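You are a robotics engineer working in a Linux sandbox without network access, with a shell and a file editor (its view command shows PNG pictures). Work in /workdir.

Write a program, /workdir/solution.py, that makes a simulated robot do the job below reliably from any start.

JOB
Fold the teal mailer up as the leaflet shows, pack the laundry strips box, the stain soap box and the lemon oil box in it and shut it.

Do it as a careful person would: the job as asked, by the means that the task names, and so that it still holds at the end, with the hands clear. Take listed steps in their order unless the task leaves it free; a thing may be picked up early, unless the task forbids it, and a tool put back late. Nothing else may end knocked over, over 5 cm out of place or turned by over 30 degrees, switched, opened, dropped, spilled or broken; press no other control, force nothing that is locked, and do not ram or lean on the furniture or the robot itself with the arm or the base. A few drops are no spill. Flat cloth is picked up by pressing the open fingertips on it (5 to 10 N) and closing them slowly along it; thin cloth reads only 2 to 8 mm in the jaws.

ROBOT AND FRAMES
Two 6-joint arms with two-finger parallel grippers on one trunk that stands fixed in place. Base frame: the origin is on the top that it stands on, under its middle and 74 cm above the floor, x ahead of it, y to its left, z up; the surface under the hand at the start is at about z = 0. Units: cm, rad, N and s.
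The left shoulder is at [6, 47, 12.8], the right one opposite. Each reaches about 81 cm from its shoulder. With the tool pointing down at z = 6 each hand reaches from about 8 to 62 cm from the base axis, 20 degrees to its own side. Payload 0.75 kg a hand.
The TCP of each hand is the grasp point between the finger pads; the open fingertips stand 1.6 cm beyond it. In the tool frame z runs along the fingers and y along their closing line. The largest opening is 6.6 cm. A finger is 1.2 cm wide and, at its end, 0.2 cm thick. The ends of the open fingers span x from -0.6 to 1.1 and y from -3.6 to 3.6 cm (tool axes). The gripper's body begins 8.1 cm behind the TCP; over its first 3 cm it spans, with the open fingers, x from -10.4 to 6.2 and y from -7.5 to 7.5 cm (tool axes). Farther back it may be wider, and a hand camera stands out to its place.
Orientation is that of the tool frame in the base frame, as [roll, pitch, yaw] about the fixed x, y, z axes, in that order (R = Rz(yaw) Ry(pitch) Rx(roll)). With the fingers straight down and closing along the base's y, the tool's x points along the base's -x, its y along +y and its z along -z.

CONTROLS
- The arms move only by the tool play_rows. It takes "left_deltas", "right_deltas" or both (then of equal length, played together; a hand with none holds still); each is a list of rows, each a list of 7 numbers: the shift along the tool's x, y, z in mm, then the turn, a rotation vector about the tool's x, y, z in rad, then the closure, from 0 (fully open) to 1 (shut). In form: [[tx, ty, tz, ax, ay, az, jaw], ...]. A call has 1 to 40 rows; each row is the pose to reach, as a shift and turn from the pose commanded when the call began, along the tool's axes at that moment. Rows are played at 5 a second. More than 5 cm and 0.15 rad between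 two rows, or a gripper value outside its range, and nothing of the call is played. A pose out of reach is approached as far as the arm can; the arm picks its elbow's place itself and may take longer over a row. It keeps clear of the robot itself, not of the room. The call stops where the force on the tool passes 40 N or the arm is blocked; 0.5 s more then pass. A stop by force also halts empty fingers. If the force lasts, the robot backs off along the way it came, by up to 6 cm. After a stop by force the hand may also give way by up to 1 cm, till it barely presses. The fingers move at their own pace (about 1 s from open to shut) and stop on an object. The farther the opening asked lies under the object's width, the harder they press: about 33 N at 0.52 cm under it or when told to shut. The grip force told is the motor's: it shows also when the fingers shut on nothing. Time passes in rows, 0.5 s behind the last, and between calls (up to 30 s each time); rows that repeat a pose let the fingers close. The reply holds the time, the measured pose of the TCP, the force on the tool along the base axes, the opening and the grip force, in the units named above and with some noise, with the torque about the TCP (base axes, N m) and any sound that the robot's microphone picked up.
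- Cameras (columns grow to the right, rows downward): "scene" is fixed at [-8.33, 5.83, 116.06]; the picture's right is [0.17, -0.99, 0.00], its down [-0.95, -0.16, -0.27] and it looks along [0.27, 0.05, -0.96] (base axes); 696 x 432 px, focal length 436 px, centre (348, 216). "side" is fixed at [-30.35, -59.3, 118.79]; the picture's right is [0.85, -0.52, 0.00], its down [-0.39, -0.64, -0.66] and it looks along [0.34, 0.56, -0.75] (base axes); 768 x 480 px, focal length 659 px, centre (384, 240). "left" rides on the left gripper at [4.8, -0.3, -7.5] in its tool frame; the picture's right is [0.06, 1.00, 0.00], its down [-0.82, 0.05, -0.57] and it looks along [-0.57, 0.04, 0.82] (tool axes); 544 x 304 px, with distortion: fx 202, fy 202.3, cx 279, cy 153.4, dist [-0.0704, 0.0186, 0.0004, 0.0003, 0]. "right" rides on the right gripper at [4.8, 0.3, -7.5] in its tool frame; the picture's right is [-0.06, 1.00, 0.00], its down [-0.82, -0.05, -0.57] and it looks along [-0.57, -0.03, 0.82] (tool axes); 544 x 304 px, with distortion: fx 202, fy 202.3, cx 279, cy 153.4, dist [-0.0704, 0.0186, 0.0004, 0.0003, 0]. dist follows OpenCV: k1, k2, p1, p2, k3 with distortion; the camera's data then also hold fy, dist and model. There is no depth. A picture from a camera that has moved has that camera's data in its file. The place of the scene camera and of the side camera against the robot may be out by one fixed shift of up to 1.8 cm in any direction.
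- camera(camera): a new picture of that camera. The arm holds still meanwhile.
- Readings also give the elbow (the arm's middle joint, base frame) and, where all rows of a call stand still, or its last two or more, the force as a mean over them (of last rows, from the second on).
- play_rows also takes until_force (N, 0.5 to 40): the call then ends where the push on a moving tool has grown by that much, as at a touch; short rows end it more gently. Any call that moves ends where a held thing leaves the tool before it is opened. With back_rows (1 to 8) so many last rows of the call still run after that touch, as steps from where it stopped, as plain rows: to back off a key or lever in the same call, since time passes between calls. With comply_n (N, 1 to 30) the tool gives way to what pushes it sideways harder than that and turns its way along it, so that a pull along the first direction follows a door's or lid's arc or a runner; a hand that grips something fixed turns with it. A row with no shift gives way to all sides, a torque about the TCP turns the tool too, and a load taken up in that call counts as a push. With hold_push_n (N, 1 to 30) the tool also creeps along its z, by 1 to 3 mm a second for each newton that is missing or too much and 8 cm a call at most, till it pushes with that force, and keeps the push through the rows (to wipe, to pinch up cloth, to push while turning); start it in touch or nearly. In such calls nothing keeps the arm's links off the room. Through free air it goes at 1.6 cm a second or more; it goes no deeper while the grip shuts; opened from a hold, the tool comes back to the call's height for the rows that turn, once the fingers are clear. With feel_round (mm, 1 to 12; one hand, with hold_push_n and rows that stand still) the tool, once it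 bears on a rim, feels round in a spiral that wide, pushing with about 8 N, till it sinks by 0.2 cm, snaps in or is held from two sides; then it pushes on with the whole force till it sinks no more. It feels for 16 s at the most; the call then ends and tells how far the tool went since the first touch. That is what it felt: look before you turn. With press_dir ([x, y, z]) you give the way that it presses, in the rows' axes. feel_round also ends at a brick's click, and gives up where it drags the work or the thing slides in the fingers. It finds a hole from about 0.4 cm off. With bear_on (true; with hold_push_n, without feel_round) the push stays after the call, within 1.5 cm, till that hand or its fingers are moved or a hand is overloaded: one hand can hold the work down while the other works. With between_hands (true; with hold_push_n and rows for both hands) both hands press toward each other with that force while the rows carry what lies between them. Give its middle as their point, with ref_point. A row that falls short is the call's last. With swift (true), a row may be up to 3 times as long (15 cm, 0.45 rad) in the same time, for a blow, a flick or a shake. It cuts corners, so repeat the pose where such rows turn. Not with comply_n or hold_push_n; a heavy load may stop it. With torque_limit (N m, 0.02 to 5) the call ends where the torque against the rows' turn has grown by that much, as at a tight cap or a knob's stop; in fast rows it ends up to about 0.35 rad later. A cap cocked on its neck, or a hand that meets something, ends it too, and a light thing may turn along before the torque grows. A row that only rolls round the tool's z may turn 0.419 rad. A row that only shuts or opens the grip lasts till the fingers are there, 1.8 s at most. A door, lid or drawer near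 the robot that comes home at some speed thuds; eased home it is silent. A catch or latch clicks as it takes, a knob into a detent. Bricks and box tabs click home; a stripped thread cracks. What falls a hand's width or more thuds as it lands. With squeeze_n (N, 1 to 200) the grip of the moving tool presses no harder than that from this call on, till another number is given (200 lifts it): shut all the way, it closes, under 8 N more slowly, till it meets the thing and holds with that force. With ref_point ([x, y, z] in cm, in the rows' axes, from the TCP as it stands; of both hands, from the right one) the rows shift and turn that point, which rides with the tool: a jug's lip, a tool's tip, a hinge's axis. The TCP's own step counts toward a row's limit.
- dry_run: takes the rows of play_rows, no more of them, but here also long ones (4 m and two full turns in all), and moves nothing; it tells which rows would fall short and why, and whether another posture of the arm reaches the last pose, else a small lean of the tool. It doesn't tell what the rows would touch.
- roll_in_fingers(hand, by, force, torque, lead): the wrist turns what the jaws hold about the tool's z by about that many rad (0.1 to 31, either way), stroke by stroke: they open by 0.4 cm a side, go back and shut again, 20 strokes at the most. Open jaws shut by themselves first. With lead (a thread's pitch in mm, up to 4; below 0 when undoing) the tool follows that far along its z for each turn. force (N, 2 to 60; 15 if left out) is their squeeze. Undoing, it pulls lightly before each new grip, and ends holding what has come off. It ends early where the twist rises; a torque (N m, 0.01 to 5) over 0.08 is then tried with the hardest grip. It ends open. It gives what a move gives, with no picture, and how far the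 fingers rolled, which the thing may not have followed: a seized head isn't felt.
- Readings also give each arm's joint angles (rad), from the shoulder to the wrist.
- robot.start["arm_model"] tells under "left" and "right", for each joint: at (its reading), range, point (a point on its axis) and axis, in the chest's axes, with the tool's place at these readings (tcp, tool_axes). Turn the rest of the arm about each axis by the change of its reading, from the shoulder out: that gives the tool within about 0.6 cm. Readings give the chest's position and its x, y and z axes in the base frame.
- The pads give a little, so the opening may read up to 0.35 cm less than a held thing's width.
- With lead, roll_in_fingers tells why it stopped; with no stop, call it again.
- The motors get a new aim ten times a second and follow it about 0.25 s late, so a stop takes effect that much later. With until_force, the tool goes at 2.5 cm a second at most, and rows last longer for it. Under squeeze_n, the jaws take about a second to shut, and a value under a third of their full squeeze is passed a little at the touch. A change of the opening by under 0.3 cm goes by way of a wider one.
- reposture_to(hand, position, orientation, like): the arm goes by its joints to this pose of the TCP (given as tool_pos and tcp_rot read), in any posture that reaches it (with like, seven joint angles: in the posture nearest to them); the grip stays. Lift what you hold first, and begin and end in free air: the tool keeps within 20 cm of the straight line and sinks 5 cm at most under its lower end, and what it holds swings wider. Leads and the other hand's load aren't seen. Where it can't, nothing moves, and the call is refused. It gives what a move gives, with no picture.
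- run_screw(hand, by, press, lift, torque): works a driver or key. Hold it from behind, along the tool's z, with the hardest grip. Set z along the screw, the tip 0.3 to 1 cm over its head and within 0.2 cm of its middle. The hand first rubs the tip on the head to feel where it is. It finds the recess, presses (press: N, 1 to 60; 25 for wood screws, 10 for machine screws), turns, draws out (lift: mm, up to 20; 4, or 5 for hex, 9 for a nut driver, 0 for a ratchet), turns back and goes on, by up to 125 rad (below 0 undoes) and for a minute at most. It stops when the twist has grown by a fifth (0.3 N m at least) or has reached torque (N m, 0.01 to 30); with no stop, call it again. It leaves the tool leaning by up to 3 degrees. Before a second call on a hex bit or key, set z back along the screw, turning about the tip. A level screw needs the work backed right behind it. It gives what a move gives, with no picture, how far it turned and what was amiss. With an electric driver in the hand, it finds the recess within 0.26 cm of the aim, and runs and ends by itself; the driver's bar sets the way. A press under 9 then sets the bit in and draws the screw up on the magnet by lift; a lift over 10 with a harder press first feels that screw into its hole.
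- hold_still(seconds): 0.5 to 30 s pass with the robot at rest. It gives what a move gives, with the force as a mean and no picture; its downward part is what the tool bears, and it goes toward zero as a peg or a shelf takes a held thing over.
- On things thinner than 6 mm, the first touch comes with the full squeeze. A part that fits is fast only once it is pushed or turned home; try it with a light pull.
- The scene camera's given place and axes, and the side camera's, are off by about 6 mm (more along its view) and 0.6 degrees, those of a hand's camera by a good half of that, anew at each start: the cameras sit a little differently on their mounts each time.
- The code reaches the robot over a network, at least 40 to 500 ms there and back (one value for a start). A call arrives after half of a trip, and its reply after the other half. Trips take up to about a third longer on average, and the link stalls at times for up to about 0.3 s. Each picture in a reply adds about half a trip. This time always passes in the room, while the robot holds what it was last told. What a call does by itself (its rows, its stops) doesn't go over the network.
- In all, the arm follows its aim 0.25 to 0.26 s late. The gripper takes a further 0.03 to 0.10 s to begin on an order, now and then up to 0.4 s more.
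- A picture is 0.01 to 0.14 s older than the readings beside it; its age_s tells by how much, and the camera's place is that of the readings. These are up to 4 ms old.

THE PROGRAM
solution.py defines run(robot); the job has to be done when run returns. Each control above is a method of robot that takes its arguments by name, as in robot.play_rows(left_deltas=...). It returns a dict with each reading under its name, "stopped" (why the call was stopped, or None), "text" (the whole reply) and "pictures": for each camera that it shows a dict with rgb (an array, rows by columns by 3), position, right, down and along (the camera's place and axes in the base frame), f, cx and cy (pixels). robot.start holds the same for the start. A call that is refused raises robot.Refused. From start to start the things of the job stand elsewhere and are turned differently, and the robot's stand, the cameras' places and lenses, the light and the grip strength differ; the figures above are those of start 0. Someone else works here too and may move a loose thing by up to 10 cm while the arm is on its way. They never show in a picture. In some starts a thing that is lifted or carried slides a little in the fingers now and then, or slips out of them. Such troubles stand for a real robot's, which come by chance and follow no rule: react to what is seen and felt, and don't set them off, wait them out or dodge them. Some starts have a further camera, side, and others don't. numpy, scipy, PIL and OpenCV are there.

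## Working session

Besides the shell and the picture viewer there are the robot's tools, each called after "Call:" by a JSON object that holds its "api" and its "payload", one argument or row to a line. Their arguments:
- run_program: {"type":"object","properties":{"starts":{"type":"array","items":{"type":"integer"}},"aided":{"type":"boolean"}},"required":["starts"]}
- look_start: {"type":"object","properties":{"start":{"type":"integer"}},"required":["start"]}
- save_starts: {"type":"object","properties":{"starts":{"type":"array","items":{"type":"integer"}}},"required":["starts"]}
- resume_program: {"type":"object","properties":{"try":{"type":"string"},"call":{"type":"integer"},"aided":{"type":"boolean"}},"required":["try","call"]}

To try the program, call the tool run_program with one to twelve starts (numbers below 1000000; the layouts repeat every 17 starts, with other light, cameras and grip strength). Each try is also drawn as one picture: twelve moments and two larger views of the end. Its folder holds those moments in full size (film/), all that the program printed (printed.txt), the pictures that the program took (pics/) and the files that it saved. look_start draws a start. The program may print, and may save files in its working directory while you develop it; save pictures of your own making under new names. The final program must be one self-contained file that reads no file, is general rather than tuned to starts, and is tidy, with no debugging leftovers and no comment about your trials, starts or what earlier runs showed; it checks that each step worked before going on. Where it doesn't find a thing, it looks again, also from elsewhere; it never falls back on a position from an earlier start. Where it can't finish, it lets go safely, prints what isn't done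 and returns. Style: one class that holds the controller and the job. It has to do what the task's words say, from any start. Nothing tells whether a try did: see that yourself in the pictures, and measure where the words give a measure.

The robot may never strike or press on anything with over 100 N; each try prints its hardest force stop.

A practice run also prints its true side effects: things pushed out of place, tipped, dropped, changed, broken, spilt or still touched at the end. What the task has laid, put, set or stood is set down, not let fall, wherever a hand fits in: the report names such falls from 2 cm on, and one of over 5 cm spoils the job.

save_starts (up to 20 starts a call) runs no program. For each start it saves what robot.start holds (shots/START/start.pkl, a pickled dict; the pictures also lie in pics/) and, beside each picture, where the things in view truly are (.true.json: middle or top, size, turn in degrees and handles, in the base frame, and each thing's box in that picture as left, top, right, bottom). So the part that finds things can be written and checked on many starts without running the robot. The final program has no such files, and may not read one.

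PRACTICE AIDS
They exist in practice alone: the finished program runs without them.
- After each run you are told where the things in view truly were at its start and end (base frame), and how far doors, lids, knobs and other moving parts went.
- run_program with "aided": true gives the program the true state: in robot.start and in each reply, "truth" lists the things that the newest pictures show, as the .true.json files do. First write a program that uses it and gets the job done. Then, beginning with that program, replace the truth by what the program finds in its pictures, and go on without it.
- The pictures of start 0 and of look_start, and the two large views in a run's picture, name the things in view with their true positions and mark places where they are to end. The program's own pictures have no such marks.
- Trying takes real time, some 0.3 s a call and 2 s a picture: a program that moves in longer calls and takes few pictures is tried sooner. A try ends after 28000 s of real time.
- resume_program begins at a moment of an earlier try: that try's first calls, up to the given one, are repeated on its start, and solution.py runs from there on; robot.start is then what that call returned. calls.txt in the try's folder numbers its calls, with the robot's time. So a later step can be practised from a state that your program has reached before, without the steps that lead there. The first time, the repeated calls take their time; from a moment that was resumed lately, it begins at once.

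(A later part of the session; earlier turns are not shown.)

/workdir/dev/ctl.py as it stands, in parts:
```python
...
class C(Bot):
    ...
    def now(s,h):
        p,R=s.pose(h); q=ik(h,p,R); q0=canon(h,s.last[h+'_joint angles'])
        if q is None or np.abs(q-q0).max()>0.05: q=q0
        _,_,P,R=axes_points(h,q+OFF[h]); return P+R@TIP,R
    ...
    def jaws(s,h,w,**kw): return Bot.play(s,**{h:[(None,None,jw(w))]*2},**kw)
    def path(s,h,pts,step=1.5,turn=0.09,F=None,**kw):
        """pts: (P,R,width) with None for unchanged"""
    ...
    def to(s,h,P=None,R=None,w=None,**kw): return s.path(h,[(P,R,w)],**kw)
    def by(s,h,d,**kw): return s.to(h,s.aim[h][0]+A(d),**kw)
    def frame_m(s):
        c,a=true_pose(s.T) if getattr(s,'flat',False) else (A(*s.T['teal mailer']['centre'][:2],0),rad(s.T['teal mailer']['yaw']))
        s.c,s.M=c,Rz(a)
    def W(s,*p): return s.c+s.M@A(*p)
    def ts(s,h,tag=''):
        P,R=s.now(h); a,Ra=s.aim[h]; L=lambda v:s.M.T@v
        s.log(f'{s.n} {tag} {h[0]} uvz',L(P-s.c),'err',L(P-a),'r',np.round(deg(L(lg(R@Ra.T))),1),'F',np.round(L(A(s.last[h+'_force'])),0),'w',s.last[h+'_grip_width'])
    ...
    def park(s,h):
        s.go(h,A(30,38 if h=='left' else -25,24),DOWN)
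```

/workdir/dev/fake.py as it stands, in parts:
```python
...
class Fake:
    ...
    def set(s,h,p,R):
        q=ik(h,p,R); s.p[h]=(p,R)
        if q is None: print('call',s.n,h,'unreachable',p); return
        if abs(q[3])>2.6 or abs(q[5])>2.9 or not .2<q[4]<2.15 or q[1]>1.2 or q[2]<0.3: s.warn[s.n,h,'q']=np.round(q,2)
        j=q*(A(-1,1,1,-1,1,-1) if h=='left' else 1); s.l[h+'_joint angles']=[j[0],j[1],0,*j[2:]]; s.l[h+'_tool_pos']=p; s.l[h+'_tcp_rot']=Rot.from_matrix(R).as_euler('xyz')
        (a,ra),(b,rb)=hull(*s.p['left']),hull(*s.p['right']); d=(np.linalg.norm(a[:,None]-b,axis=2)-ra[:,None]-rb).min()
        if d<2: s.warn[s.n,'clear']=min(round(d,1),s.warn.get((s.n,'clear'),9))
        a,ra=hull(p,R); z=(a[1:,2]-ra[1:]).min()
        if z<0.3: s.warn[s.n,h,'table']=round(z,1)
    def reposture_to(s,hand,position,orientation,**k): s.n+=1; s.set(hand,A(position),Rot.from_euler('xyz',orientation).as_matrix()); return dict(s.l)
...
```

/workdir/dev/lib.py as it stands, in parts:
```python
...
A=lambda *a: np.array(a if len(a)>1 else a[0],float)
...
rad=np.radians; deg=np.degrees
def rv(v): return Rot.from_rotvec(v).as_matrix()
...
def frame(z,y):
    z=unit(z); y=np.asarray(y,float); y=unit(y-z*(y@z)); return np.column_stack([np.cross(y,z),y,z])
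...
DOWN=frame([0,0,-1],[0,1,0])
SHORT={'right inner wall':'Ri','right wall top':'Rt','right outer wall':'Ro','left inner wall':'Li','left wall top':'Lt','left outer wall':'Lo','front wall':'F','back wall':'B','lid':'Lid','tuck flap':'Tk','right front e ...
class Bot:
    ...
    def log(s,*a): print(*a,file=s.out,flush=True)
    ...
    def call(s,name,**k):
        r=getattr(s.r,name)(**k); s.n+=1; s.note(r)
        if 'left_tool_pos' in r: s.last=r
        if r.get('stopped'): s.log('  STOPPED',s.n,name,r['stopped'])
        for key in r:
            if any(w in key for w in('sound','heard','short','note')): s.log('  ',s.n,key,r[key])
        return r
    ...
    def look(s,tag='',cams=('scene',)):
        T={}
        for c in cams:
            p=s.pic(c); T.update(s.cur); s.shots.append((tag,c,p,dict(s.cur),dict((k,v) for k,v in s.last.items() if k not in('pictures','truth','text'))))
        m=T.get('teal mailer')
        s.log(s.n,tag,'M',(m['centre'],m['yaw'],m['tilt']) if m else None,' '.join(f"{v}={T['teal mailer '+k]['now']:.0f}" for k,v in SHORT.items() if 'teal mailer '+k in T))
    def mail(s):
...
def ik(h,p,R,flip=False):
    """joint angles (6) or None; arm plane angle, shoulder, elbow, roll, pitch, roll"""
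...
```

View /workdir/tmp/a.png

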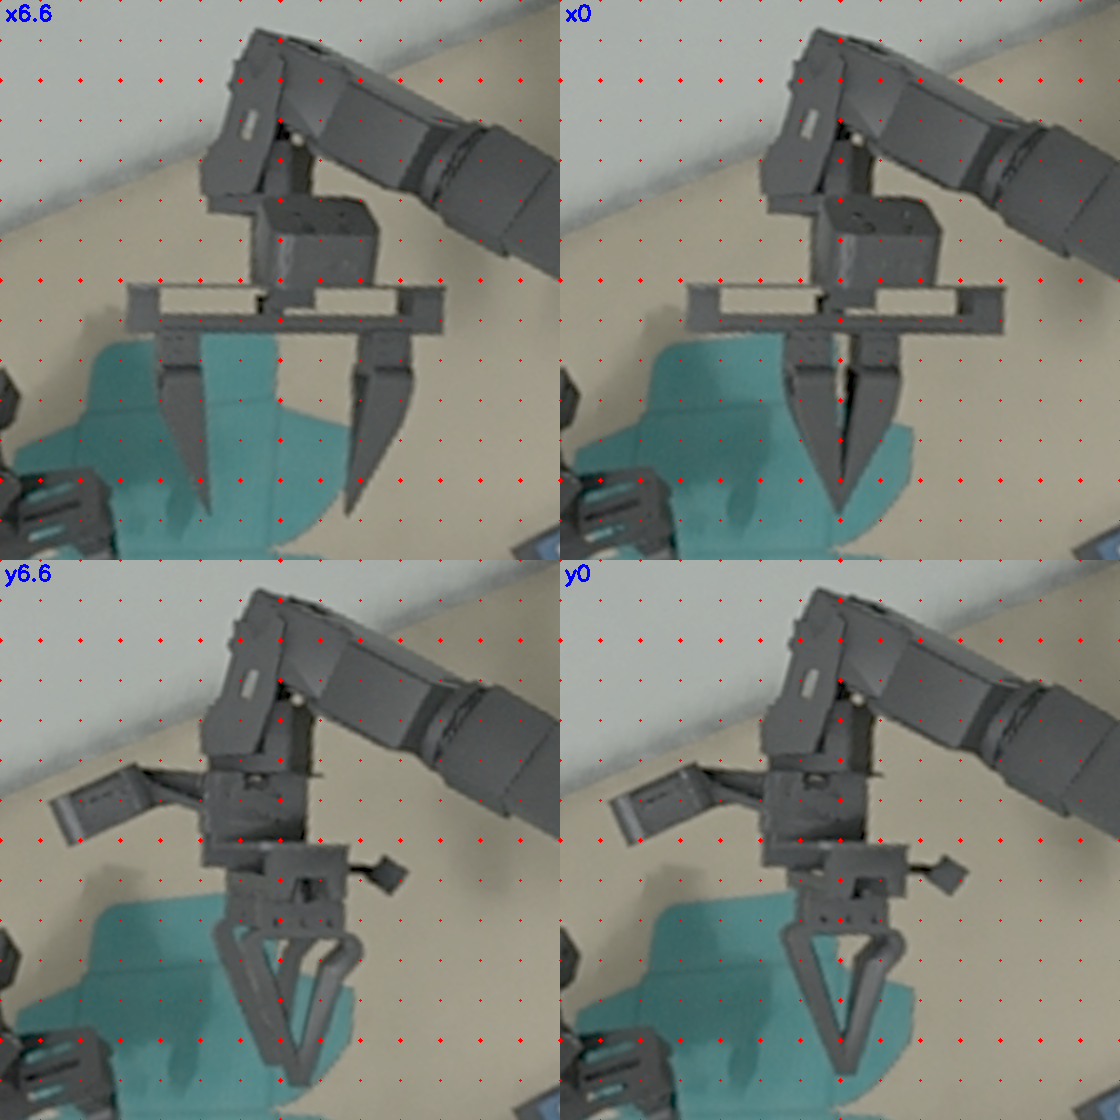

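```bash
cd /workdir; python - <<'E'
import re
s=open('dev/fake.py').read()
s=re.sub(r"    P=\[\(0,0,1.6.*\n","    P=[(0,0,1.4,.3),(0,0,-1,1.4),(0,0,-3,2.2),(0,0,-5.2,3.1),(.5,0,-8.6,2.6),(.5,3.5,-8.6,2.3),(.5,-3.5,-8.6,2.3),(.5,6.3,-8.6,2.2),(.5,-6.3,-8.6,2.2),(-9,0,-11.8,3.0),(-5,0,-12.5,1.5),(5.4,0,-8.2,1.2),(-1,0,-11.5,3.3),(-1,0,-16,3.3),(0,0,-20,3.3)]\n",s)
s=s.replace("if d<2:","if d<1.5:").replace("if z<0.3:","if z<0.0:")
open('dev/fake.py','w').write(s)
s=open('dev/lib.py').read()
s=s.replace("for k,v in SHORT.items() if 'teal mailer '+k in T))","for k,v in SHORT.items() if 'teal mailer '+k in T and abs(T['teal mailer '+k]['now'])>=1))")
open('dev/lib.py','w').write(s)
E
cat > dev/exp.py <<'E'
from ctl import *
def edge(b,h,H,d,Lp,slant=0,t0=1.9,top=55,cl=0.9):
    """H hinge point (u,v), d outward"""
    b.frame_m(); M=b.M; H=b.W(*H,0.15); d=M@A(*d,0); ax=np.cross(d,UP)
    z=rv(d*rad(slant))@-UP; R=min((frame(z,s*d) for s in(1,-1)),key=lambda R:abs(ik(h,H,R)[5])); R=rv(-ax*rad(t0))@R
    zc=0.6*abs(np.sin(rad(slant)))+0.15+0.15
    P=H+d*(Lp+0.4-3.3); P[2]=zc
    b.go(h,P+5*UP,R,6.6); b.to(h,P+0.8*UP); b.to(h,P,F=A(0,0,-10),step=0.3); b.ts(h,'down'); b.look('down',(h,))
    dz=b.now(h)[0][2]-P[2]; P=P-d*cl/2
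    b.path(h,[(P,R,6.6-cl)]*3,F=A(0,0,-10)); b.ts(h,'shut'); b.log(b.last[h+'_gripper_force'])
    t=0
    for th in(12,30,top):
        b.path(h,[(H+rv(ax*rad(a))@(P-H)+UP*dz*.5,rv(ax*rad(a))@R) for a in np.arange(t+3,th+.1,3)],F=A(0,0,-8)); t=th; b.ts(h,f'{th}'); b.look(f'{th}',(h,))
    b.path(h,[(H+rv(ax*rad(a))@(P-H)+UP*dz,rv(ax*rad(a))@R) for a in np.arange(top,top-28,-4)]); b.to(h,w=6.6)
    b.by(h,-b.aim[h][1][:,2]*6); b.look('rel',(h,'scene'))
def pinchfold(b,h,H,d,name,tops,r=2.5,th0=42,slant=0):
    b.frame_m(); M=b.M; H=b.W(*H,0.15); d=M@A(*d,0); ax=np.cross(d,UP)
    z=rv(UP*rad(slant))@-d; R0=min((frame(z,s*UP) for s in(1,-1)),key=lambda R:abs(ik(h,H,rv(ax*1.5)@R)[5]))
    at=lambda th,back=0:(H+rv(ax*rad(th))@(d*r-z*back),rv(ax*rad(th))@R0)
    th=max(th0,b.T['teal mailer '+name]['now']); b.go(h,at(th,7)[0]+UP*4,at(th)[1],6.6 if th==th0 else 4);  b.to(h,*at(th,7)); b.to(h,*at(th))
    for top in tops:
        b.jaws(h,0); b.path(h,[at(t) for t in np.linspace(th,top,12)[1:]]); b.ts(h,f'top{top}'); b.log(b.last[h+'_wrist_torque']); b.look(f'top{top}',('scene',))
        th=top-27
        b.path(h,[at(t) for t in np.linspace(top,th,6)[1:]]); b.jaws(h,4); b.look(f'rest{top}',(h,))
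    b.to(h,*at(th,8))
def go(b):
    b.look('start')
    edge(b,'left',(-3,-6.4),(0,-1),6.9)
    pinchfold(b,'left',(-3,-6.4),(0,-1),'front wall',(90,105,118))
    b.park('left')
    edge(b,'right',(9.2,21),(1,0),6.0)
E
python dev/fake.py
```

```text
^^^^^^^^^^^^^^^^^^^^^^^^^^^^^
  File "/workdir/dev/exp.py", line 5, in edge
    z=rv(d*rad(slant))@-UP; R=min((frame(z,s*d) for s in(1,-1)),key=lambda R:abs(ik(h,H,R)[5])); R=rv(-ax*rad(t0))@R
                              ~~~^^^^^^^^^^^^^^^^^^^^^^^^^^^^^^^^^^^^^^^^^^^^^^^^^^^^^^^^^^^^^^
  File "/workdir/dev/exp.py", line 5, in <lambda>
    z=rv(d*rad(slant))@-UP; R=min((frame(z,s*d) for s in(1,-1)),key=lambda R:abs(ik(h,H,R)[5])); R=rv(-ax*rad(t0))@R
                                                                                 ~~~~~~~~~^^^
TypeError: 'NoneType' object is not subscriptable

calls 40
```

```bash
cd /workdir; sed -i "s/edge(b,'right',(9.2,21),(1,0),6.0)/edge(b,'right',(9.2,21),(1,0),6.0,slant=30,top=45)/" dev/exp.py; python dev/fake.py
```

```text
^^^^^^^^^^^^^^^^^^^^^^^^^^^^^^^^^^^^^^^^^^^^^^^^^^^^^^^^^^^^^^^^^^^^^^^^^^^
  File "/workdir/dev/ctl.py", line 39, in path
    for j in range(1,n+1): rows.append((*s.motor(h,a[0]+(b[0]-a[0])*j/n,a[1]@rv(d*j/n),F),a[2]+(b[2]-a[2])*j/n))
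                                         ~~~~~~~^^^^^^^^^^^^^^^^^^^^^^^^^^^^^^^^^^^^^^^^^
  File "/workdir/dev/ctl.py", line 23, in motor
    if q is None: raise ValueError(f'{h} cannot reach {P} {reach(h,P-R@TIP,R):.1f}')
                  ^^^^^^^^^^^^^^^^^^^^^^^^^^^^^^^^^^^^^^^^^^^^^^^^^^^^^^^^^^^^^^^^^^
ValueError: right cannot reach [41.79 -0.85  0.97] 61.2

calls 47
```

```bash
cd /workdir; sed -i "s/edge(b,'right',(9.2,21),(1,0),6.0,slant=30,top=45)/edge(b,'left',(9.2,21),(1,0),6.0,slant=20,top=55)/" dev/exp.py; python dev/fake.py
```

```text
calls 57
(51, 'left', 'table') -0.6
(53, 'left', 'table') -0.4
```

Call:
{"api": "resume_program", "payload": {
  "try": "005_start2",
  "call": 7,
  "aided": true
}}

```text
start 2: the program ran to its end; ended at 81 s after 57 calls; force stops 0; side effects: none; picture: runs/016_start2/film.png
truly, at the start (base frame, cm): teal mailer middle [10.8, 20.3, 0.2], turned -111.0 degrees; laundry strips box middle [27.7, -22.1, 1.7], turned -76.0 degrees; teal mailer inside top [11.2, 20.2, 0.3], turned -111.0 degrees; stain soap box middle [18.9, -24.3, 1.8], turned -76.0 degrees; lemon oil box middle [10.7, -26.4, 1.8], turned -76.0 degrees; teal mailer tuck flap middle [38.0, 9.8, 0.2], turned to -0.0 degrees (shut 90.0, open 0.0); teal mailer lid middle [29.2, 13.2, 0.2], turned to -0.0 degrees (shut 90.0, open 0.0); teal mailer right lid wing middle [25.0, 2.1, 0.2], turned to 0.0 degrees (shut 90.0, open 0.0); teal mailer left lid wing middle [33.6, 24.2, 0.2], turned to 0.0 degrees (shut 90.0, open 0.0); teal mailer back wall middle [20.1, 16.7, 0.2], turned to -0.0 degrees (shut 90.0, open 0.0); small black board middle [19.2, -24.3, 0.5], turned -76.0 degrees; teal mailer right back ear middle [15.3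, 4.8, 0.2], turned to 0.0 degrees (shut 90.0, open 0.0); teal mailer left back ear middle [24.6, 28.8, 0.2], turned to 0.0 degrees (shut 90.0, open 0.0); teal mailer right outer wall middle [5.8, 7.4, 0.2], turned to 0.0 degrees (shut 90.0, open 0.0); teal mailer left outer wall middle [15.9, 33.3, 0.2], turned to 0.0 degrees (shut 90.0, open 0.0); teal mailer right wall top middle [4.4, 3.8, 0.2], turned to 0.0 degrees (shut 90.0, open 0.0)
truly, at the end (base frame, cm): teal mailer middle [25.4, 14.4, 0.2], turned -104.0 degrees; laundry strips box middle [27.7, -22.1, 1.7], turned -76.0 degrees; teal mailer inside top [25.8, 14.3, 0.3], turned -104.0 degrees; stain soap box middle [18.9, -24.3, 1.8], turned -76.0 degrees; lemon oil box middle [10.7, -26.4, 1.8], turned -76.0 degrees; teal mailer right lid wing middle [41.8, -1.7, 1.3], turned to 24.4 degrees (shut 90.0, open 0.0); teal mailer lid middle [44.6, 9.6, 0.2], turned to 0.0 degrees (shut 90.0, open 0.0); teal mailer right back ear middle [31.8, -0.5, 0.2], turned to 0.2 degrees (shut 90.0, open 0.0); teal mailer back wall middle [35.1, 12.0, 0.2], turned to -0.0 degrees (shut 90.0, open 0.0); teal mailer tuck flap middle [53.7, 7.3, 0.2], turned to 0.1 degrees (shut 90.0, open 0.0); teal mailer right outer wall middle [22.1, 0.9, 0.2], turned to 0.0 degrees (shut 90.0, open 0.0); teal mailer left lid wing middle [47.5, 21.1, 0.2], turned to 0.2 degrees (shut 90.0, open 0.0); teal mailer right wall top middle [21.1, -2.9, 0.2], turned to -0.0 degrees (shut 90.0, open 0.0); teal mailer left back ear middle [38.1, 24.5, 0.2], turned to 0.1 degrees (shut 90.0, open 0.0); teal mailer right inner wall middle [20.2, -6.6, 0.2], turned to -0.0 degrees (shut 90.0, open 0.0); small black board middle [19.2, -24.3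, 0.5], turned -76.0 degrees
truly, parts that move: teal mailer tuck flap turns from 90 (shut) to 0 (open) degrees: -0 at the start, -0 to 0.1 on the way, 0.1 at the end; teal mailer lid turns from 90 (shut) to 0 (open) degrees: -0 at the start, -0 to 0.1 on the way, 0 at the end; teal mailer right lid wing turns from 90 (shut) to 0 (open) degrees: 0 at the start, 0 to 54.6 on the way, 24.4 at the end; teal mailer left lid wing turns from 90 (shut) to 0 (open) degrees: 0 at the start, 0 to 0.3 on the way, 0.2 at the end; teal mailer back wall turns from 90 (shut) to 0 (open) degrees: -0 at the start, -0.1 to -0 on the way, -0 at the end; teal mailer right back ear turns from 90 (shut) to 0 (open) degrees: 0 at the start, 0 to 0.2 on the way, 0.2 at the end; teal mailer left back ear turns from 90 (shut) to 0 (open) degrees: 0 at the start, 0 to 0.1 on the way, 0.1 at the end; teal mailer right outer wall turns from 90 (shut) to 0 (open) degrees: 0 at the start, 0 to 0.3 on the way, 0 at the end
```

```bash
cd /workdir; python dev/view.py -s 50 -n 4 -w 330 -i 1,2,3,4,7,8,11,12,13,14,15,16
```

```text
/workdir/runs/016_start2
1 start M ([24.2, 15.4, 0.2], -104.0, 0) 
4 down l uvz [ -3.25 -10.45   0.35] err [-0.25 -0.05  0.05] r [0.1 0.5 0.5] F [-5. -4. 20.] w 6.52
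5 down M ([24.2, 15.4, 0.2], -104.0, 0) 
6 shut l uvz [-3.   -9.97  0.35] err [ 0.   -0.02  0.05] r [0.2 0.1 0.1] F [-7. -8. 17.] w 6.04
9.2
7 12 l uvz [-3.   -9.84  1.21] err [-0.   -0.    0.15] r [-0.   0.3  0. ] F [-5. -4. 14.] w 6.04
8 12 M ([24.7, 14.9, 0.2], -105.0, 0) F=12
9 30 l uvz [-3.04 -9.55  1.86] err [-0.04 -0.16 -0.22] r [-0.2  0.4 -0.1] F [-2. -2.  6.] w 5.67
10 30 M ([24.7, 14.9, 0.2], -105.0, 0) 
11 55 l uvz [-3.01 -8.33  2.81] err [-0.01  0.03 -0.33] r [ 0.2  0.3 -0.2] F [-2. -3.  2.] w 5.74
12 55 M ([24.9, 14.8, 0.2], -104.0, 0) 
17 rel M ([24.9, 14.8, 0.2], -104.0, 0) 
22 top90 l uvz [-2.9  -6.42  2.72] err [ 0.1  -0.02  0.07] r [-0.1  0.1 -0.1] F [-2. -2. -1.] w 0.0
[-0.07, -0.09, -0.04]
23 top90 M ([25.5, 14.6, 0.2], -105.0, 0) 
26 rest90 M ([25.5, 14.6, 0.2], -105.0, 0) 
28 top105 l uvz [-2.98 -5.74  2.58] err [0.02 0.02 0.02] r [ 0.  -0.1  0.1] F [-2. -3. -1.] w 0.0
[-0.03, -0.06, -0.04]
29 top105 M ([25.5, 14.6, 0.2], -105.0, 0) 
32 rest105 M ([25.5, 14.6, 0.2], -105.0, 0) 
34 top118 l uvz [-3.02 -5.2   2.37] err [-0.02  0.03  0.01] r [-0.1 -0.  -0.1] F [-2. -2.  0.] w 0.0
[0.01, -0.09, 0.01]
35 top118 M ([25.5, 14.6, 0.2], -105.0, 0) 
38 rest118 M ([25.5, 14.6, 0.2], -105.0, 0) 
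44 down l uvz [12.27 20.72  0.56] err [-0.03 -0.28  0.05] r [-0.1  0.5 -0.3] F [-0. -3. 19.] w 6.62
45 down M ([25.5, 14.6, 0.2], -105.0, 0) 
46 shut l uvz [12.18 20.64  0.63] err [ 0.33 -0.36  0.13] r [ 0.3  0.  -0.9] F [7. 7. 6.] w 5.83
5.4
47 12 l uvz [12.02 20.66  1.3 ] err [ 0.3  -0.34  0.22] r [ 0.3  0.3 -1. ] F [6. 4. 5.] w 5.83
48 12 M ([25.6, 14.8, 0.2], -106.0, 0) wR=13
49 30 l uvz [11.59 20.7   2.21] err [ 0.27 -0.3   0.4 ] r [ 0.4 -0.  -1.1] F [2. 2. 8.] w 5.84
50 30 M ([25.6, 14.8, 0.2], -106.0, 0) wR=31
51 55 l uvz [10.84 21.03  3.23] err [0.37 0.03 0.7 ] r [ 0.9 -0.3 -0.8] F [-3. -3. 16.] w 5.76
52 55 M ([25.6, 14.4, 0.2], -105.0, 0) wR=55
57 rel M ([25.4, 14.4, 0.2], -104.0, 0) wR=24
```

```bash
cd /workdir; python - <<'E'
s=open('dev/exp.py').read()
s=s.replace("top=55,cl=0.9):","top=55,cl=1.5,f=17):").replace("F=A(0,0,-10)","F=A(0,0,-f)").replace("F=A(0,0,-8)","F=A(0,0,-f)").replace("+UP*dz*.5","").replace("b.ts(h,f'{th}');","b.ts(h,f'{th}'); b.log(b.last[h+'_gripper_force']);").replace("P=P-d*cl/2","P=P-d*0.4").replace("Lp+0.4-3.3","Lp+0.3-3.3").replace("for th in(12,30,top)","for th in(15,33,top)")
s=s[:s.index("def go(b)")]+'''def go(b):
    b.look('start')
    edge(b,'left',(-3,-6.4),(0,-1),6.9)
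    pinchfold(b,'left',(-3,-6.4),(0,-1),'front wall',(90,105,118))
    b.park('left')
    edge(b,'left',(-18.09,0),(-1,0),6.71)
'''
open('dev/exp.py','w').write(s)
E
python dev/fake.py
```

```text
calls 57
```

Call:
{"api": "resume_program", "payload": {
  "try": "005_start2",
  "call": 7,
  "aided": true
}}

```text
start 2: the program ran to its end; ended at 80 s after 57 calls; force stops 1, the hardest at 40 N; side effects: none; picture: runs/017_start2/film.png
truly, at the start (base frame, cm): teal mailer middle [10.8, 20.3, 0.2], turned -111.0 degrees; laundry strips box middle [27.7, -22.1, 1.7], turned -76.0 degrees; teal mailer inside top [11.2, 20.2, 0.3], turned -111.0 degrees; stain soap box middle [18.9, -24.3, 1.8], turned -76.0 degrees; lemon oil box middle [10.7, -26.4, 1.8], turned -76.0 degrees; teal mailer tuck flap middle [38.0, 9.8, 0.2], turned to -0.0 degrees (shut 90.0, open 0.0); teal mailer lid middle [29.2, 13.2, 0.2], turned to -0.0 degrees (shut 90.0, open 0.0); teal mailer right lid wing middle [25.0, 2.1, 0.2], turned to 0.0 degrees (shut 90.0, open 0.0); teal mailer left lid wing middle [33.6, 24.2, 0.2], turned to 0.0 degrees (shut 90.0, open 0.0); teal mailer back wall middle [20.1, 16.7, 0.2], turned to -0.0 degrees (shut 90.0, open 0.0); small black board middle [19.2, -24.3, 0.5], turned -76.0 degrees; teal mailer right back ear middle [15.3, 4.8, 0.2], turned to 0.0 degrees (shut 90.0, open 0.0); teal mailer left back ear middle [24.6, 28.8, 0.2], turned to 0.0 degrees (shut 90.0, open 0.0); teal mailer right outer wall middle [5.8, 7.4, 0.2], turned to 0.0 degrees (shut 90.0, open 0.0); teal mailer left outer wall middle [15.9, 33.3, 0.2], turned to 0.0 degrees (shut 90.0, open 0.0); teal mailer right wall top middle [4.4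, 3.8, 0.2], turned to 0.0 degrees (shut 90.0, open 0.0)
truly, at the end (base frame, cm): teal mailer middle [26.1, 13.5, 0.2], turned -106.0 degrees; laundry strips box middle [27.7, -22.1, 1.7], turned -76.0 degrees; teal mailer inside top [26.5, 13.4, 0.3], turned -106.0 degrees; stain soap box middle [18.9, -24.3, 1.8], turned -76.0 degrees; lemon oil box middle [10.7, -26.4, 1.8], turned -76.0 degrees; teal mailer left inner wall middle [31.9, 34.2, 1.2], turned to 18.2 degrees (shut 90.0, open 0.0); teal mailer left wall top middle [30.9, 30.6, 0.2], turned to -1.6 degrees (shut 90.0, open 0.0); teal mailer left outer wall middle [29.9, 26.9, 0.2], turned to 0.1 degrees (shut 90.0, open 0.0); teal mailer left front ear middle [20.2, 28.6, 0.2], turned to 0.6 degrees (shut 90.0, open 0.0); teal mailer left back ear middle [39.1, 23.3, 0.2], turned to 0.1 degrees (shut 90.0, open 0.0); teal mailer front wall middle [16.6, 16.2, 0.2], turned to 0.0 degrees (shut 90.0, open 0.0); teal mailer back wall middle [35.7, 10.8, 0.2], turned to -0.0 degrees (shut 90.0, open 0.0); teal mailer left lid wing middle [48.4, 19.6, 0.2], turned to 0.2 degrees (shut 90.0, open 0.0); small black board middle [19.2, -24.3, 0.5], turned -76.0 degrees; teal mailer lid middle [45.2, 8.2, 0.2], turned to 0.0 degrees (shut 90.0, open 0.0); teal mailer right inner wall middle [20.3, -7.3, 0.2], turned to 0.0 degrees (shut 90.0, open 0.0)
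truly, parts that move: teal mailer tuck flap turns from 90 (shut) to 0 (open) degrees: -0 at the start, -0 to -0 on the way, 0 at the end; teal mailer lid turns from 90 (shut) to 0 (open) degrees: -0 at the start, -0 to -0 on the way, 0 at the end; teal mailer right lid wing turns from 90 (shut) to 0 (open) degrees: 0 at the start, 0 to 0.1 on the way, 0.1 at the end; teal mailer left lid wing turns from 90 (shut) to 0 (open) degrees: 0 at the start, 0 to 0.2 on the way, 0.2 at the end; teal mailer back wall turns from 90 (shut) to 0 (open) degrees: -0 at the start, -0.1 to -0 on the way, -0 at the end; teal mailer right back ear turns from 90 (shut) to 0 (open) degrees: 0 at the start, 0 to 0.3 on the way, 0.3 at the end; teal mailer left back ear turns from 90 (shut) to 0 (open) degrees: 0 at the start, 0 to 0.1 on the way, 0.1 at the end; teal mailer right outer wall turns from 90 (shut) to 0 (open) degrees: 0 at the start, 0 to 0.2 on the way, 0 at the end
```

```bash
cd /workdir; python dev/view.py -s 50 -n 4 -w 330 -i 1,2,3,4,7,8,11,12,13,14,15,16
```

```text
/workdir/runs/017_start2
1 start M ([24.2, 15.4, 0.2], -104.0, 0) 
4 down l uvz [ -3.34 -10.44   0.36] err [-0.34 -0.14  0.06] r [-0.2  0.6  0.5] F [-7. -8. 34.] w 6.49
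5 down M ([24.2, 15.4, 0.2], -104.0, 0) 
  STOPPED 6 play_rows stopped in row 3 (left hand): the force on the tool passed its limit at 40 N (the readings are from after the stop); the commanded pose is now the measured one
6 shut l uvz [ -3.14 -10.34   0.39] err [0. 0. 0.] r [0. 0. 0.] F [-0.  0.  1.] w 5.89
0.1
7 15 l uvz [-3.1  -9.99  1.06] err [-0.1  -0.24 -0.14] r [-0.2  0.1 -0.1] F [-4. -4.  7.] w 5.0
0.1
8 15 M ([24.9, 14.9, 0.2], -105.0, 0) 
9 33 l uvz [-3.02 -9.35  1.84] err [-0.02 -0.1  -0.34] r [ 0.3 -0.  -0.4] F [-2. -3.  3.] w 5.05
0.0
10 33 M ([25.2, 14.7, 0.2], -105.0, 0) 
11 55 l uvz [-2.98 -8.03  2.57] err [ 0.02  0.31 -0.5 ] r [ 0.9 -0.2 -0. ] F [-2. -3.  2.] w 5.07
0.2
12 55 M ([25.5, 14.6, 0.2], -105.0, 0) 
17 rel M ([25.5, 14.6, 0.2], -105.0, 0) 
22 top90 l uvz [-2.94 -6.39  2.7 ] err [0.06 0.01 0.05] r [-0.1  0.  -0.1] F [-2. -2. -1.] w 0.0
[-0.08, -0.08, -0.04]
23 top90 M ([26.1, 14.3, 0.2], -105.0, 0) 
26 rest90 M ([26.1, 14.3, 0.2], -105.0, 0) 
28 top105 l uvz [-2.98 -5.7   2.55] err [ 0.02  0.05 -0.01] r [-0.   0.   0.1] F [-3. -2. -1.] w 0.0
[-0.03, -0.08, -0.04]
29 top105 M ([26.1, 14.3, 0.2], -105.0, 0) 
32 rest105 M ([26.1, 14.3, 0.2], -105.0, 0) 
34 top118 l uvz [-2.94 -5.19  2.42] err [0.06 0.04 0.06] r [-0.1  0.   0. ] F [-2. -2. -1.] w 0.0
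[-0.01, -0.11, -0.01]
35 top118 M ([26.1, 14.3, 0.2], -105.0, 0) 
38 rest118 M ([26.1, 14.3, 0.2], -105.0, 0) 
44 down l uvz [-21.84  -0.5    0.33] err [-0.04 -0.5   0.03] r [-0.8 -0.1 -0.4] F [-4. -8. 28.] w 6.54
45 down M ([26.1, 14.3, 0.2], -105.0, 0) 
46 shut l uvz [-21.82  -0.34   0.33] err [-0.42 -0.34  0.03] r [-0.4 -0.2 -0.4] F [-6. -8. 34.] w 6.29
32.6
47 15 l uvz [-21.74  -0.16   1.38] err [-0.49 -0.16  0.23] r [-0.4 -0.   0. ] F [-6. -9. 25.] w 5.92
27.9
48 15 M ([26.1, 14.2, 0.2], -105.0, 0) Li=15
49 33 l uvz [-21.14  -0.16   2.45] err [-0.36 -0.16  0.38] r [-0.3 -0.   0.1] F [ -6. -12.  31.] w 5.89
27.7
50 33 M ([26.1, 14.2, 0.2], -105.0, 0) Li=34
51 55 l uvz [-20.09  -0.23   3.39] err [-0.18 -0.23  0.48] r [-0.2  0.2  0. ] F [ -5. -12.  32.] w 5.89
27.4
52 55 M ([26.1, 14.2, 0.2], -105.0, 0) Li=55
57 rel M ([26.1, 13.5, 0.2], -106.0, 0) Li=18 Lt=-2
```

```bash
cd /workdir; python - <<'E'
s=open('dev/exp.py').read()
s=s.replace("f=17","f=10")
s=s[:s.index("    b.park('left')")]
open('dev/exp.py','w').write(s)
E
python dev/fake.py
```

```text
calls 39
```

Call:
{"api": "resume_program", "payload": {
  "try": "005_start2",
  "call": 7,
  "aided": true
}}

```text
start 2: the program ran to its end; ended at 62 s after 39 calls; force stops 0; side effects: none; picture: runs/018_start2/film.png
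truly, at the start (base frame, cm): teal mailer middle [10.8, 20.3, 0.2], turned -111.0 degrees; laundry strips box middle [27.7, -22.1, 1.7], turned -76.0 degrees; teal mailer inside top [11.2, 20.2, 0.3], turned -111.0 degrees; stain soap box middle [18.9, -24.3, 1.8], turned -76.0 degrees; lemon oil box middle [10.7, -26.4, 1.8], turned -76.0 degrees; teal mailer tuck flap middle [38.0, 9.8, 0.2], turned to -0.0 degrees (shut 90.0, open 0.0); teal mailer lid middle [29.2, 13.2, 0.2], turned to -0.0 degrees (shut 90.0, open 0.0); teal mailer right lid wing middle [25.0, 2.1, 0.2], turned to 0.0 degrees (shut 90.0, open 0.0); teal mailer left lid wing middle [33.6, 24.2, 0.2], turned to 0.0 degrees (shut 90.0, open 0.0); teal mailer back wall middle [20.1, 16.7, 0.2], turned to -0.0 degrees (shut 90.0, open 0.0); small black board middle [19.2, -24.3, 0.5], turned -76.0 degrees; teal mailer right back ear middle [15.3, 4.8, 0.2], turned to 0.0 degrees (shut 90.0, open 0.0); teal mailer left back ear middle [24.6, 28.8, 0.2], turned to 0.0 degrees (shut 90.0, open 0.0); teal mailer right outer wall middle [5.8, 7.4, 0.2], turned to 0.0 degrees (shut 90.0, open 0.0); teal mailer left outer wall middle [15.9, 33.3, 0.2], turned to 0.0 degrees (shut 90.0, open 0.0); teal mailer right wall top middle [4.4, 3.8, 0.2], turned to 0.0 degrees (shut 90.0, open 0.0)
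truly, at the end (base frame, cm): teal mailer middle [25.8, 14.6, 0.2], turned -105.0 degrees; laundry strips box middle [27.7, -22.1, 1.7], turned -76.0 degrees; teal mailer inside top [26.2, 14.5, 0.3], turned -105.0 degrees; stain soap box middle [18.9, -24.3, 1.8], turned -76.0 degrees; lemon oil box middle [10.7, -26.4, 1.8], turned -76.0 degrees; teal mailer front wall middle [16.2, 17.2, 0.2], turned to 0.0 degrees (shut 90.0, open 0.0); teal mailer left front ear middle [19.7, 29.6, 0.2], turned to 0.4 degrees (shut 90.0, open 0.0); teal mailer left outer wall middle [29.4, 28.0, 0.2], turned to 0.1 degrees (shut 90.0, open 0.0); teal mailer left wall top middle [30.4, 31.7, 0.2], turned to -0.1 degrees (shut 90.0, open 0.0); teal mailer right front ear middle [12.9, 4.7, 0.2], turned to 0.4 degrees (shut 90.0, open 0.0); teal mailer back wall middle [35.4, 11.9, 0.2], turned to -0.0 degrees (shut 90.0, open 0.0); teal mailer right outer wall middle [22.1, 1.1, 0.2], turned to 0.0 degrees (shut 90.0, open 0.0); teal mailer left back ear middle [38.6, 24.4, 0.2], turned to 0.1 degrees (shut 90.0, open 0.0); teal mailer left inner wall middle [31.4, 35.4, 0.2], turned to -0.1 degrees (shut 90.0, open 0.0); teal mailer right wall top middle [21.1, -2.6, 0.2], turned to -0.0 degrees (shut 90.0, open 0.0); teal mailer right back ear middle [31.9, -0.4, 0.2], turned to 0.2 degrees (shut 90.0, open 0.0)
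truly, parts that move: teal mailer tuck flap turns from 90 (shut) to 0 (open) degrees: -0 at the start, -0 to -0 on the way, 0 at the end; teal mailer lid turns from 90 (shut) to 0 (open) degrees: -0 at the start, -0 to -0 on the way, 0 at the end; teal mailer right lid wing turns from 90 (shut) to 0 (open) degrees: 0 at the start, 0 to 0.1 on the way, 0.1 at the end; teal mailer left lid wing turns from 90 (shut) to 0 (open) degrees: 0 at the start, 0 to 0.2 on the way, 0.2 at the end; teal mailer back wall turns from 90 (shut) to 0 (open) degrees: -0 at the start, -0.1 to -0 on the way, -0 at the end; teal mailer right back ear turns from 90 (shut) to 0 (open) degrees: 0 at the start, 0 to 0.2 on the way, 0.2 at the end; teal mailer left back ear turns from 90 (shut) to 0 (open) degrees: 0 at the start, 0 to 0.1 on the way, 0.1 at the end; teal mailer right outer wall turns from 90 (shut) to 0 (open) degrees: 0 at the start, 0 to 0.7 on the way, 0 at the end
```

```bash
cd /workdir; python dev/view.py -s 50 -n 4 -w 330 -i 1,2,3,4,7,8,11,12
```

```text
/workdir/runs/018_start2
1 start M ([24.2, 15.4, 0.2], -104.0, 0) 
4 down l uvz [ -3.2  -10.36   0.36] err [-0.2  -0.06  0.06] r [0.1 0.4 0.3] F [-5. -4. 19.] w 6.55
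5 down M ([24.2, 15.4, 0.2], -104.0, 0) 
6 shut l uvz [-2.92 -9.91  0.39] err [ 0.08 -0.01  0.09] r [ 0.3  0.2 -0.2] F [-5. -6. 15.] w 5.5
13.4
7 15 l uvz [-3.   -9.86  1.07] err [-0.   -0.11 -0.13] r [-0.  -0.2 -0.2] F [-2. -2.  6.] w 5.05
0.1
8 15 M ([25.0, 14.8, 0.2], -105.0, 0) 
9 33 l uvz [-3.05 -9.5   1.86] err [-0.05 -0.25 -0.32] r [-0.3  0.3 -0.3] F [-2. -3.  4.] w 5.06
0.0
10 33 M ([25.0, 14.8, 0.2], -105.0, 0) 
11 55 l uvz [-3.02 -8.25  2.58] err [-0.02  0.08 -0.49] r [ 0.4  0.2 -0. ] F [-2. -3.  2.] w 5.08
0.2
12 55 M ([25.2, 14.7, 0.2], -105.0, 0) 
17 rel M ([25.2, 14.7, 0.2], -105.0, 0) 
22 top90 l uvz [-2.9  -6.41  2.63] err [ 0.1  -0.01 -0.02] r [ 0.  -0.2  0.1] F [-2. -3.  0.] w 0.0
[-0.09, -0.05, -0.04]
23 top90 M ([25.8, 14.6, 0.2], -105.0, 0) 
26 rest90 M ([25.8, 14.6, 0.2], -105.0, 0) 
28 top105 l uvz [-2.92 -5.79  2.54] err [ 0.08 -0.04 -0.02] r [-0.1 -0.  -0. ] F [-2. -3. -0.] w 0.02
[-0.07, -0.08, -0.04]
29 top105 M ([25.8, 14.6, 0.2], -105.0, 0) 
32 rest105 M ([25.8, 14.6, 0.2], -105.0, 0) 
34 top118 l uvz [-2.99 -5.26  2.4 ] err [ 0.01 -0.04  0.05] r [ 0.  -0.2  0. ] F [-1. -3.  0.] w 0.0
[-0.05, -0.1, -0.02]
35 top118 M ([25.8, 14.6, 0.2], -105.0, 0) 
38 rest118 M ([25.8, 14.6, 0.2], -105.0, 0) 
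```

```bash
cd /workdir; python - <<'E'
s=open('dev/exp.py').read()
s=s[:s.index("def go(b)")].replace("b.look(f'{th}',(h,))\n    b.path","b.look(f'{th}',(h,))\n        if b.last[h+'_gripper_force']<2: b.to(h,b.aim[h][0]+4*UP); return False\n    b.path").replace("b.look('rel',(h,'scene'))","b.look('rel',(h,'scene')); return True").replace("for th in(15,33,top)","for th in(9,18,33,top)")
s+='''def go(b):
    b.look('start')
    for k in (dict(H=(-3,-6.4),Lp=6.9,f=14,cl=1.2,t0=1.5),dict(H=(0,-6.4),Lp=6.05,f=14,cl=1.3,t0=1.5),dict(H=(-3,-6.4),Lp=6.9,f=14,cl=1.2,t0=2.6)):
        b.log(k)
        if edge(b,'left',d=(0,-1),**k): break
        b.look('again')
    else: return
    pinchfold(b,'left',(-3,-6.4),(0,-1),'front wall',(90,105,118))
'''
open('dev/exp.py','w').write(s)
E
python dev/fake.py
```

```text
calls 30
```

Call:
{"api": "resume_program", "payload": {
  "try": "005_start2",
  "call": 7,
  "aided": true
}}

```text
start 2: the program ran to its end; ended at 79 s after 61 calls; force stops 2, the hardest at 45 N; side effects: none; picture: runs/019_start2/film.png
truly, at the start (base frame, cm): teal mailer middle [10.8, 20.3, 0.2], turned -111.0 degrees; laundry strips box middle [27.7, -22.1, 1.7], turned -76.0 degrees; teal mailer inside top [11.2, 20.2, 0.3], turned -111.0 degrees; stain soap box middle [18.9, -24.3, 1.8], turned -76.0 degrees; lemon oil box middle [10.7, -26.4, 1.8], turned -76.0 degrees; teal mailer tuck flap middle [38.0, 9.8, 0.2], turned to -0.0 degrees (shut 90.0, open 0.0); teal mailer lid middle [29.2, 13.2, 0.2], turned to -0.0 degrees (shut 90.0, open 0.0); teal mailer right lid wing middle [25.0, 2.1, 0.2], turned to 0.0 degrees (shut 90.0, open 0.0); teal mailer left lid wing middle [33.6, 24.2, 0.2], turned to 0.0 degrees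 (shut 90.0, open 0.0); teal mailer back wall middle [20.1, 16.7, 0.2], turned to -0.0 degrees (shut 90.0, open 0.0); small black board middle [19.2, -24.3, 0.5], turned -76.0 degrees; teal mailer right back ear middle [15.3, 4.8, 0.2], turned to 0.0 degrees (shut 90.0, open 0.0); teal mailer left back ear middle [24.6, 28.8, 0.2], turned to 0.0 degrees (shut 90.0, open 0.0); teal mailer right outer wall middle [5.8, 7.4, 0.2], turned to 0.0 degrees (shut 90.0, open 0.0); teal mailer left outer wall middle [15.9, 33.3, 0.2], turned to 0.0 degrees (shut 90.0, open 0.0); teal mailer right wall top middle [4.4, 3.8, 0.2], turned to 0.0 degrees (shut 90.0, open 0.0)
truly, at the end (base frame, cm): teal mailer middle [28.3, 13.0, 0.2], turned -105.0 degrees; laundry strips box middle [27.7, -22.1, 1.7], turned -76.0 degrees; teal mailer inside top [28.7, 12.8, 0.3], turned -105.0 degrees; stain soap box middle [18.9, -24.3, 1.8], turned -76.0 degrees; lemon oil box middle [10.7, -26.4, 1.8], turned -76.0 degrees; teal mailer front wall middle [19.3, 15.4, 2.0], turned to 32.1 degrees (shut 90.0, open 0.0); teal mailer left front ear middle [22.7, 27.8, 2.0], turned to 0.5 degrees (shut 90.0, open 0.0); teal mailer left outer wall middle [32.0, 26.4, 0.2], turned to 0.0 degrees (shut 90.0, open 0.0); teal mailer right front ear middle [16.0, 3.0, 2.0], turned to 0.4 degrees (shut 90.0, open 0.0); teal mailer left wall top middle [33.0, 30.1, 0.2], turned to -0.0 degrees (shut 90.0, open 0.0); teal mailer back wall middle [37.9, 10.3, 0.2], turned to -0.0 degrees (shut 90.0, open 0.0); teal mailer right outer wall middle [24.7, -0.5, 0.2], turned to 0.0 degrees (shut 90.0, open 0.0); teal mailer left inner wall middle [34.0, 33.8, 0.2], turned to -0.0 degrees (shut 90.0, open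 0.0); teal mailer left back ear middle [41.2, 22.8, 0.2], turned to 0.1 degrees (shut 90.0, open 0.0); teal mailer right wall top middle [23.7, -4.2, 0.2], turned to -0.0 degrees (shut 90.0, open 0.0); small black board middle [19.2, -24.3, 0.5], turned -76.0 degrees
truly, parts that move: teal mailer tuck flap turns from 90 (shut) to 0 (open) degrees: -0 at the start, -0 to -0 on the way, 0 at the end; teal mailer lid turns from 90 (shut) to 0 (open) degrees: -0 at the start, -0 to -0 on the way, 0 at the end; teal mailer right lid wing turns from 90 (shut) to 0 (open) degrees: 0 at the start, 0 to 0.1 on the way, 0.1 at the end; teal mailer left lid wing turns from 90 (shut) to 0 (open) degrees: 0 at the start, 0 to 0.2 on the way, 0.2 at the end; teal mailer back wall turns from 90 (shut) to 0 (open) degrees: -0 at the start, -0.1 to -0 on the way, -0 at the end; teal mailer right back ear turns from 90 (shut) to 0 (open) degrees: 0 at the start, 0 to 0.2 on the way, 0.2 at the end; teal mailer left back ear turns from 90 (shut) to 0 (open) degrees: 0 at the start, 0 to 0.1 on the way, 0.1 at the end; teal mailer right outer wall turns from 90 (shut) to 0 (open) degrees: 0 at the start, 0 to 0.5 on the way, 0 at the end
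```

```bash
cd /workdir; python dev/view.py -s 50 -n 4 -w 330 -i 1:13
```

```text
/workdir/runs/019_start2
1 start M ([24.2, 15.4, 0.2], -104.0, 0) 
{'H': (-3, -6.4), 'Lp': 6.9, 'f': 14, 'cl': 1.2, 't0': 1.5}
4 down l uvz [ -3.32 -10.39   0.38] err [-0.32 -0.09  0.08] r [-0.2  0.7  0.5] F [-6. -6. 30.] w 6.53
5 down M ([24.2, 15.4, 0.2], -104.0, 0) 
6 shut l uvz [ -3.03 -10.08   0.39] err [-0.03 -0.18  0.09] r [ 0.1  0.3 -0. ] F [-7. -7. 21.] w 5.88
16.7
7 9 l uvz [-3.03 -9.87  0.81] err [-0.03 -0.04 -0.04] r [ 0.2  0.1 -0.1] F [-4. -3. 15.] w 5.29
0.1
8 9 M ([24.6, 15.0, 0.2], -105.0, 0) 
10 again M ([24.6, 15.0, 0.2], -105.0, 0) 
{'H': (0, -6.4), 'Lp': 6.05, 'f': 14, 'cl': 1.3, 't0': 1.5}
14 down l uvz [-0.32 -9.65  0.53] err [-0.32 -0.2   0.23] r [-0.2  0.5 -0. ] F [-7. -4. 38.] w 6.61
15 down M ([24.6, 15.0, 0.2], -105.0, 0) 
16 shut l uvz [-0.01 -9.76  0.48] err [-0.01 -0.71  0.18] r [-0.7  0.5 -1.5] F [-10.  -9.  28.] w 5.45
4.2
17 9 l uvz [ 0.15 -9.4   0.8 ] err [ 0.15 -0.41  0.09] r [-0.   0.1 -0.5] F [-5. -7. 19.] w 5.16
0.1
18 9 M ([25.1, 14.5, 0.2], -104.0, 0) 
20 again M ([25.2, 14.5, 0.2], -105.0, 0) 
{'H': (-3, -6.4), 'Lp': 6.9, 'f': 14, 'cl': 1.2, 't0': 2.6}
24 down l uvz [ -3.28 -10.47   0.33] err [-0.28 -0.17  0.03] r [-0.2  0.7  0.7] F [-7. -6. 29.] w 6.48
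25 down M ([25.2, 14.5, 0.2], -105.0, 0) 
26 shut l uvz [ -2.98 -10.13   0.33] err [ 0.02 -0.23  0.03] r [0.1 0.3 0.2] F [-6. -7. 17.] w 5.85
15.7
27 9 l uvz [ -3.02 -10.05   0.98] err [-0.02 -0.22  0.14] r [0.1 0.3 0.1] F [-5. -6. 18.] w 5.82
16.4
28 9 M ([25.7, 14.0, 0.2], -105.0, 0) F=9
29 18 l uvz [-3.   -9.87  1.56] err [-0.   -0.19  0.19] r [0.  0.1 0.1] F [-5. -6. 20.] w 5.82
16.7
30 18 M ([25.7, 14.0, 0.2], -105.0, 0) F=18
31 33 l uvz [-3.04 -9.39  2.51] err [-0.04 -0.14  0.33] r [-0.   0.2 -0.2] F [-6. -7. 22.] w 5.84
15.9
32 33 M ([25.7, 14.0, 0.2], -105.0, 0) F=33
33 55 l uvz [-3.11 -8.34  3.56] err [-0.11 -0.01  0.49] r [-0.2 -0.4 -0. ] F [-7. -5. 25.] w 5.84
15.6
34 55 M ([25.7, 14.0, 0.2], -105.0, 0) F=54
39 rel M ([25.9, 13.8, 0.2], -105.0, 0) F=20
  STOPPED 42 play_rows stopped in row 5 (left hand): the force on the tool passed its limit at 40 N (the readings are from after the stop); the commanded pose is now the measured one
44 top90 l uvz [-2.41 -5.11  4.57] err [0.59 1.29 1.92] r [ 2.7 -2.7 -0.4] F [-6. -2. 25.] w 0.25
[0.31, -0.62, -0.08]
45 top90 M ([27.6, 12.4, 0.2], -106.0, 0) F=81
48 rest90 M ([28.3, 12.2, 0.2], -106.0, 0) F=39
50 top105 l uvz [-2.24 -4.22  5.36] err [0.76 1.53 2.8 ] r [ 3.6 -4.1 -0.1] F [-6. -2. 36.] w 0.8
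[0.23, -0.84, -0.21]
51 top105 M ([29.2, 11.9, 0.2], -106.0, 0) F=78
  STOPPED 52 play_rows stopped in row 2 (left hand): the force on the tool passed its limit at 45 N (the readings are from after the stop); the commanded pose is now the measured one
54 rest105 M ([31.4, 11.3, 0.2], -107.0, 0) F=43
56 top118 l uvz [-2.64 -5.22  2.66] err [0.36 0.01 0.31] r [-0.3 -0.8 -0. ] F [-2. -2.  1.] w 0.0
[-0.04, -0.08, 0.02]
57 top118 M ([30.9, 11.7, 0.2], -107.0, 0) F=27
60 rest118 M ([28.4, 12.9, 0.2], -105.0, 0) F=28
```

```bash
cd /workdir; grep -n "" runs/019_start2/calls.txt | sed -n 44,48p; python - <<'E'
s=open('dev/exp.py').read()
s=s[:s.index("def pinchfold")]
s+='''def pinchfold(b,h,H0,d0,name,tops,Lp=6.9,r=3.5,slant=0):
    def setup():
        b.look('rest',(h,)); b.frame_m(); M=b.M; H=b.W(*H0,0.15); d=M@A(*d0,0); ax=np.cross(d,UP)
        z=rv(UP*rad(slant))@-d; R0=min((frame(z,s*UP) for s in(1,-1)),key=lambda R:abs(ik(h,H,rv(ax*1.5)@R)[5]))
        return H,d,ax,z,R0,b.T['teal mailer '+name]['now']
    first=True
    for top in tops:
        H,d,ax,z,R0,th=setup()
        at=lambda th,r=r:(H+rv(ax*rad(th))@(d*r)+0.1*UP,rv(ax*rad(th))@R0)
        if th<42:
            t=46; R=at(t)[1]; n=rv(ax*rad(t))@UP; E=at(th,Lp)[0]+n*0.7; zt=R[:,2]
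            if first: b.go(h,E-zt*3+3*UP,R,2.6)
            b.to(h,E-zt*1.5,R,2.6); b.to(h,E+zt*2.5); b.path(h,[(*at(t,Lp-2.5),0)]); b.jaws(h,0); rr=Lp-2.5
        else: t=th; rr=r; b.to(h,*at(th,rr)); b.jaws(h,0)
        first=False
        b.path(h,[at(x,rr) for x in np.linspace(t,top,12)[1:]]); b.ts(h,f'top{top}'); b.log(b.last[h+'_wrist_torque']); b.look(f'top{top}',('scene',))
        th=0.7*(top-25)+4
        b.path(h,[at(t,rr) for t in np.linspace(top,th,6)[1:]]); b.jaws(h,3.5)
    b.to(h,*at(th,9)); setup()
def go(b):
    pinchfold(b,'left',(-3,-6.4),(0,-1),'front wall',(90,105,120,135))
    b.call('hold_still',seconds=30); b.look('wait',('left',))
'''
open('dev/exp.py','w').write(s)
E
python - <<'E'
import pickle
S=pickle.load(open('/workdir/runs/019_start2/shots.pkl','rb')); tag,c,p,T,l=[s for s in S if s[0]=='rel'][-1]; l['truth']=list(T.values()); pickle.dump(l,open('/workdir/tmp/f2.pkl','wb'))
E
python dev/fake.py f2.pkl
```

```text
44:44 46.0 s play_rows
45:45 46.1 s camera
46:46 46.2 s camera
47:47 48.4 s reposture_to
48:48 49.5 s play_rows
calls 42
```

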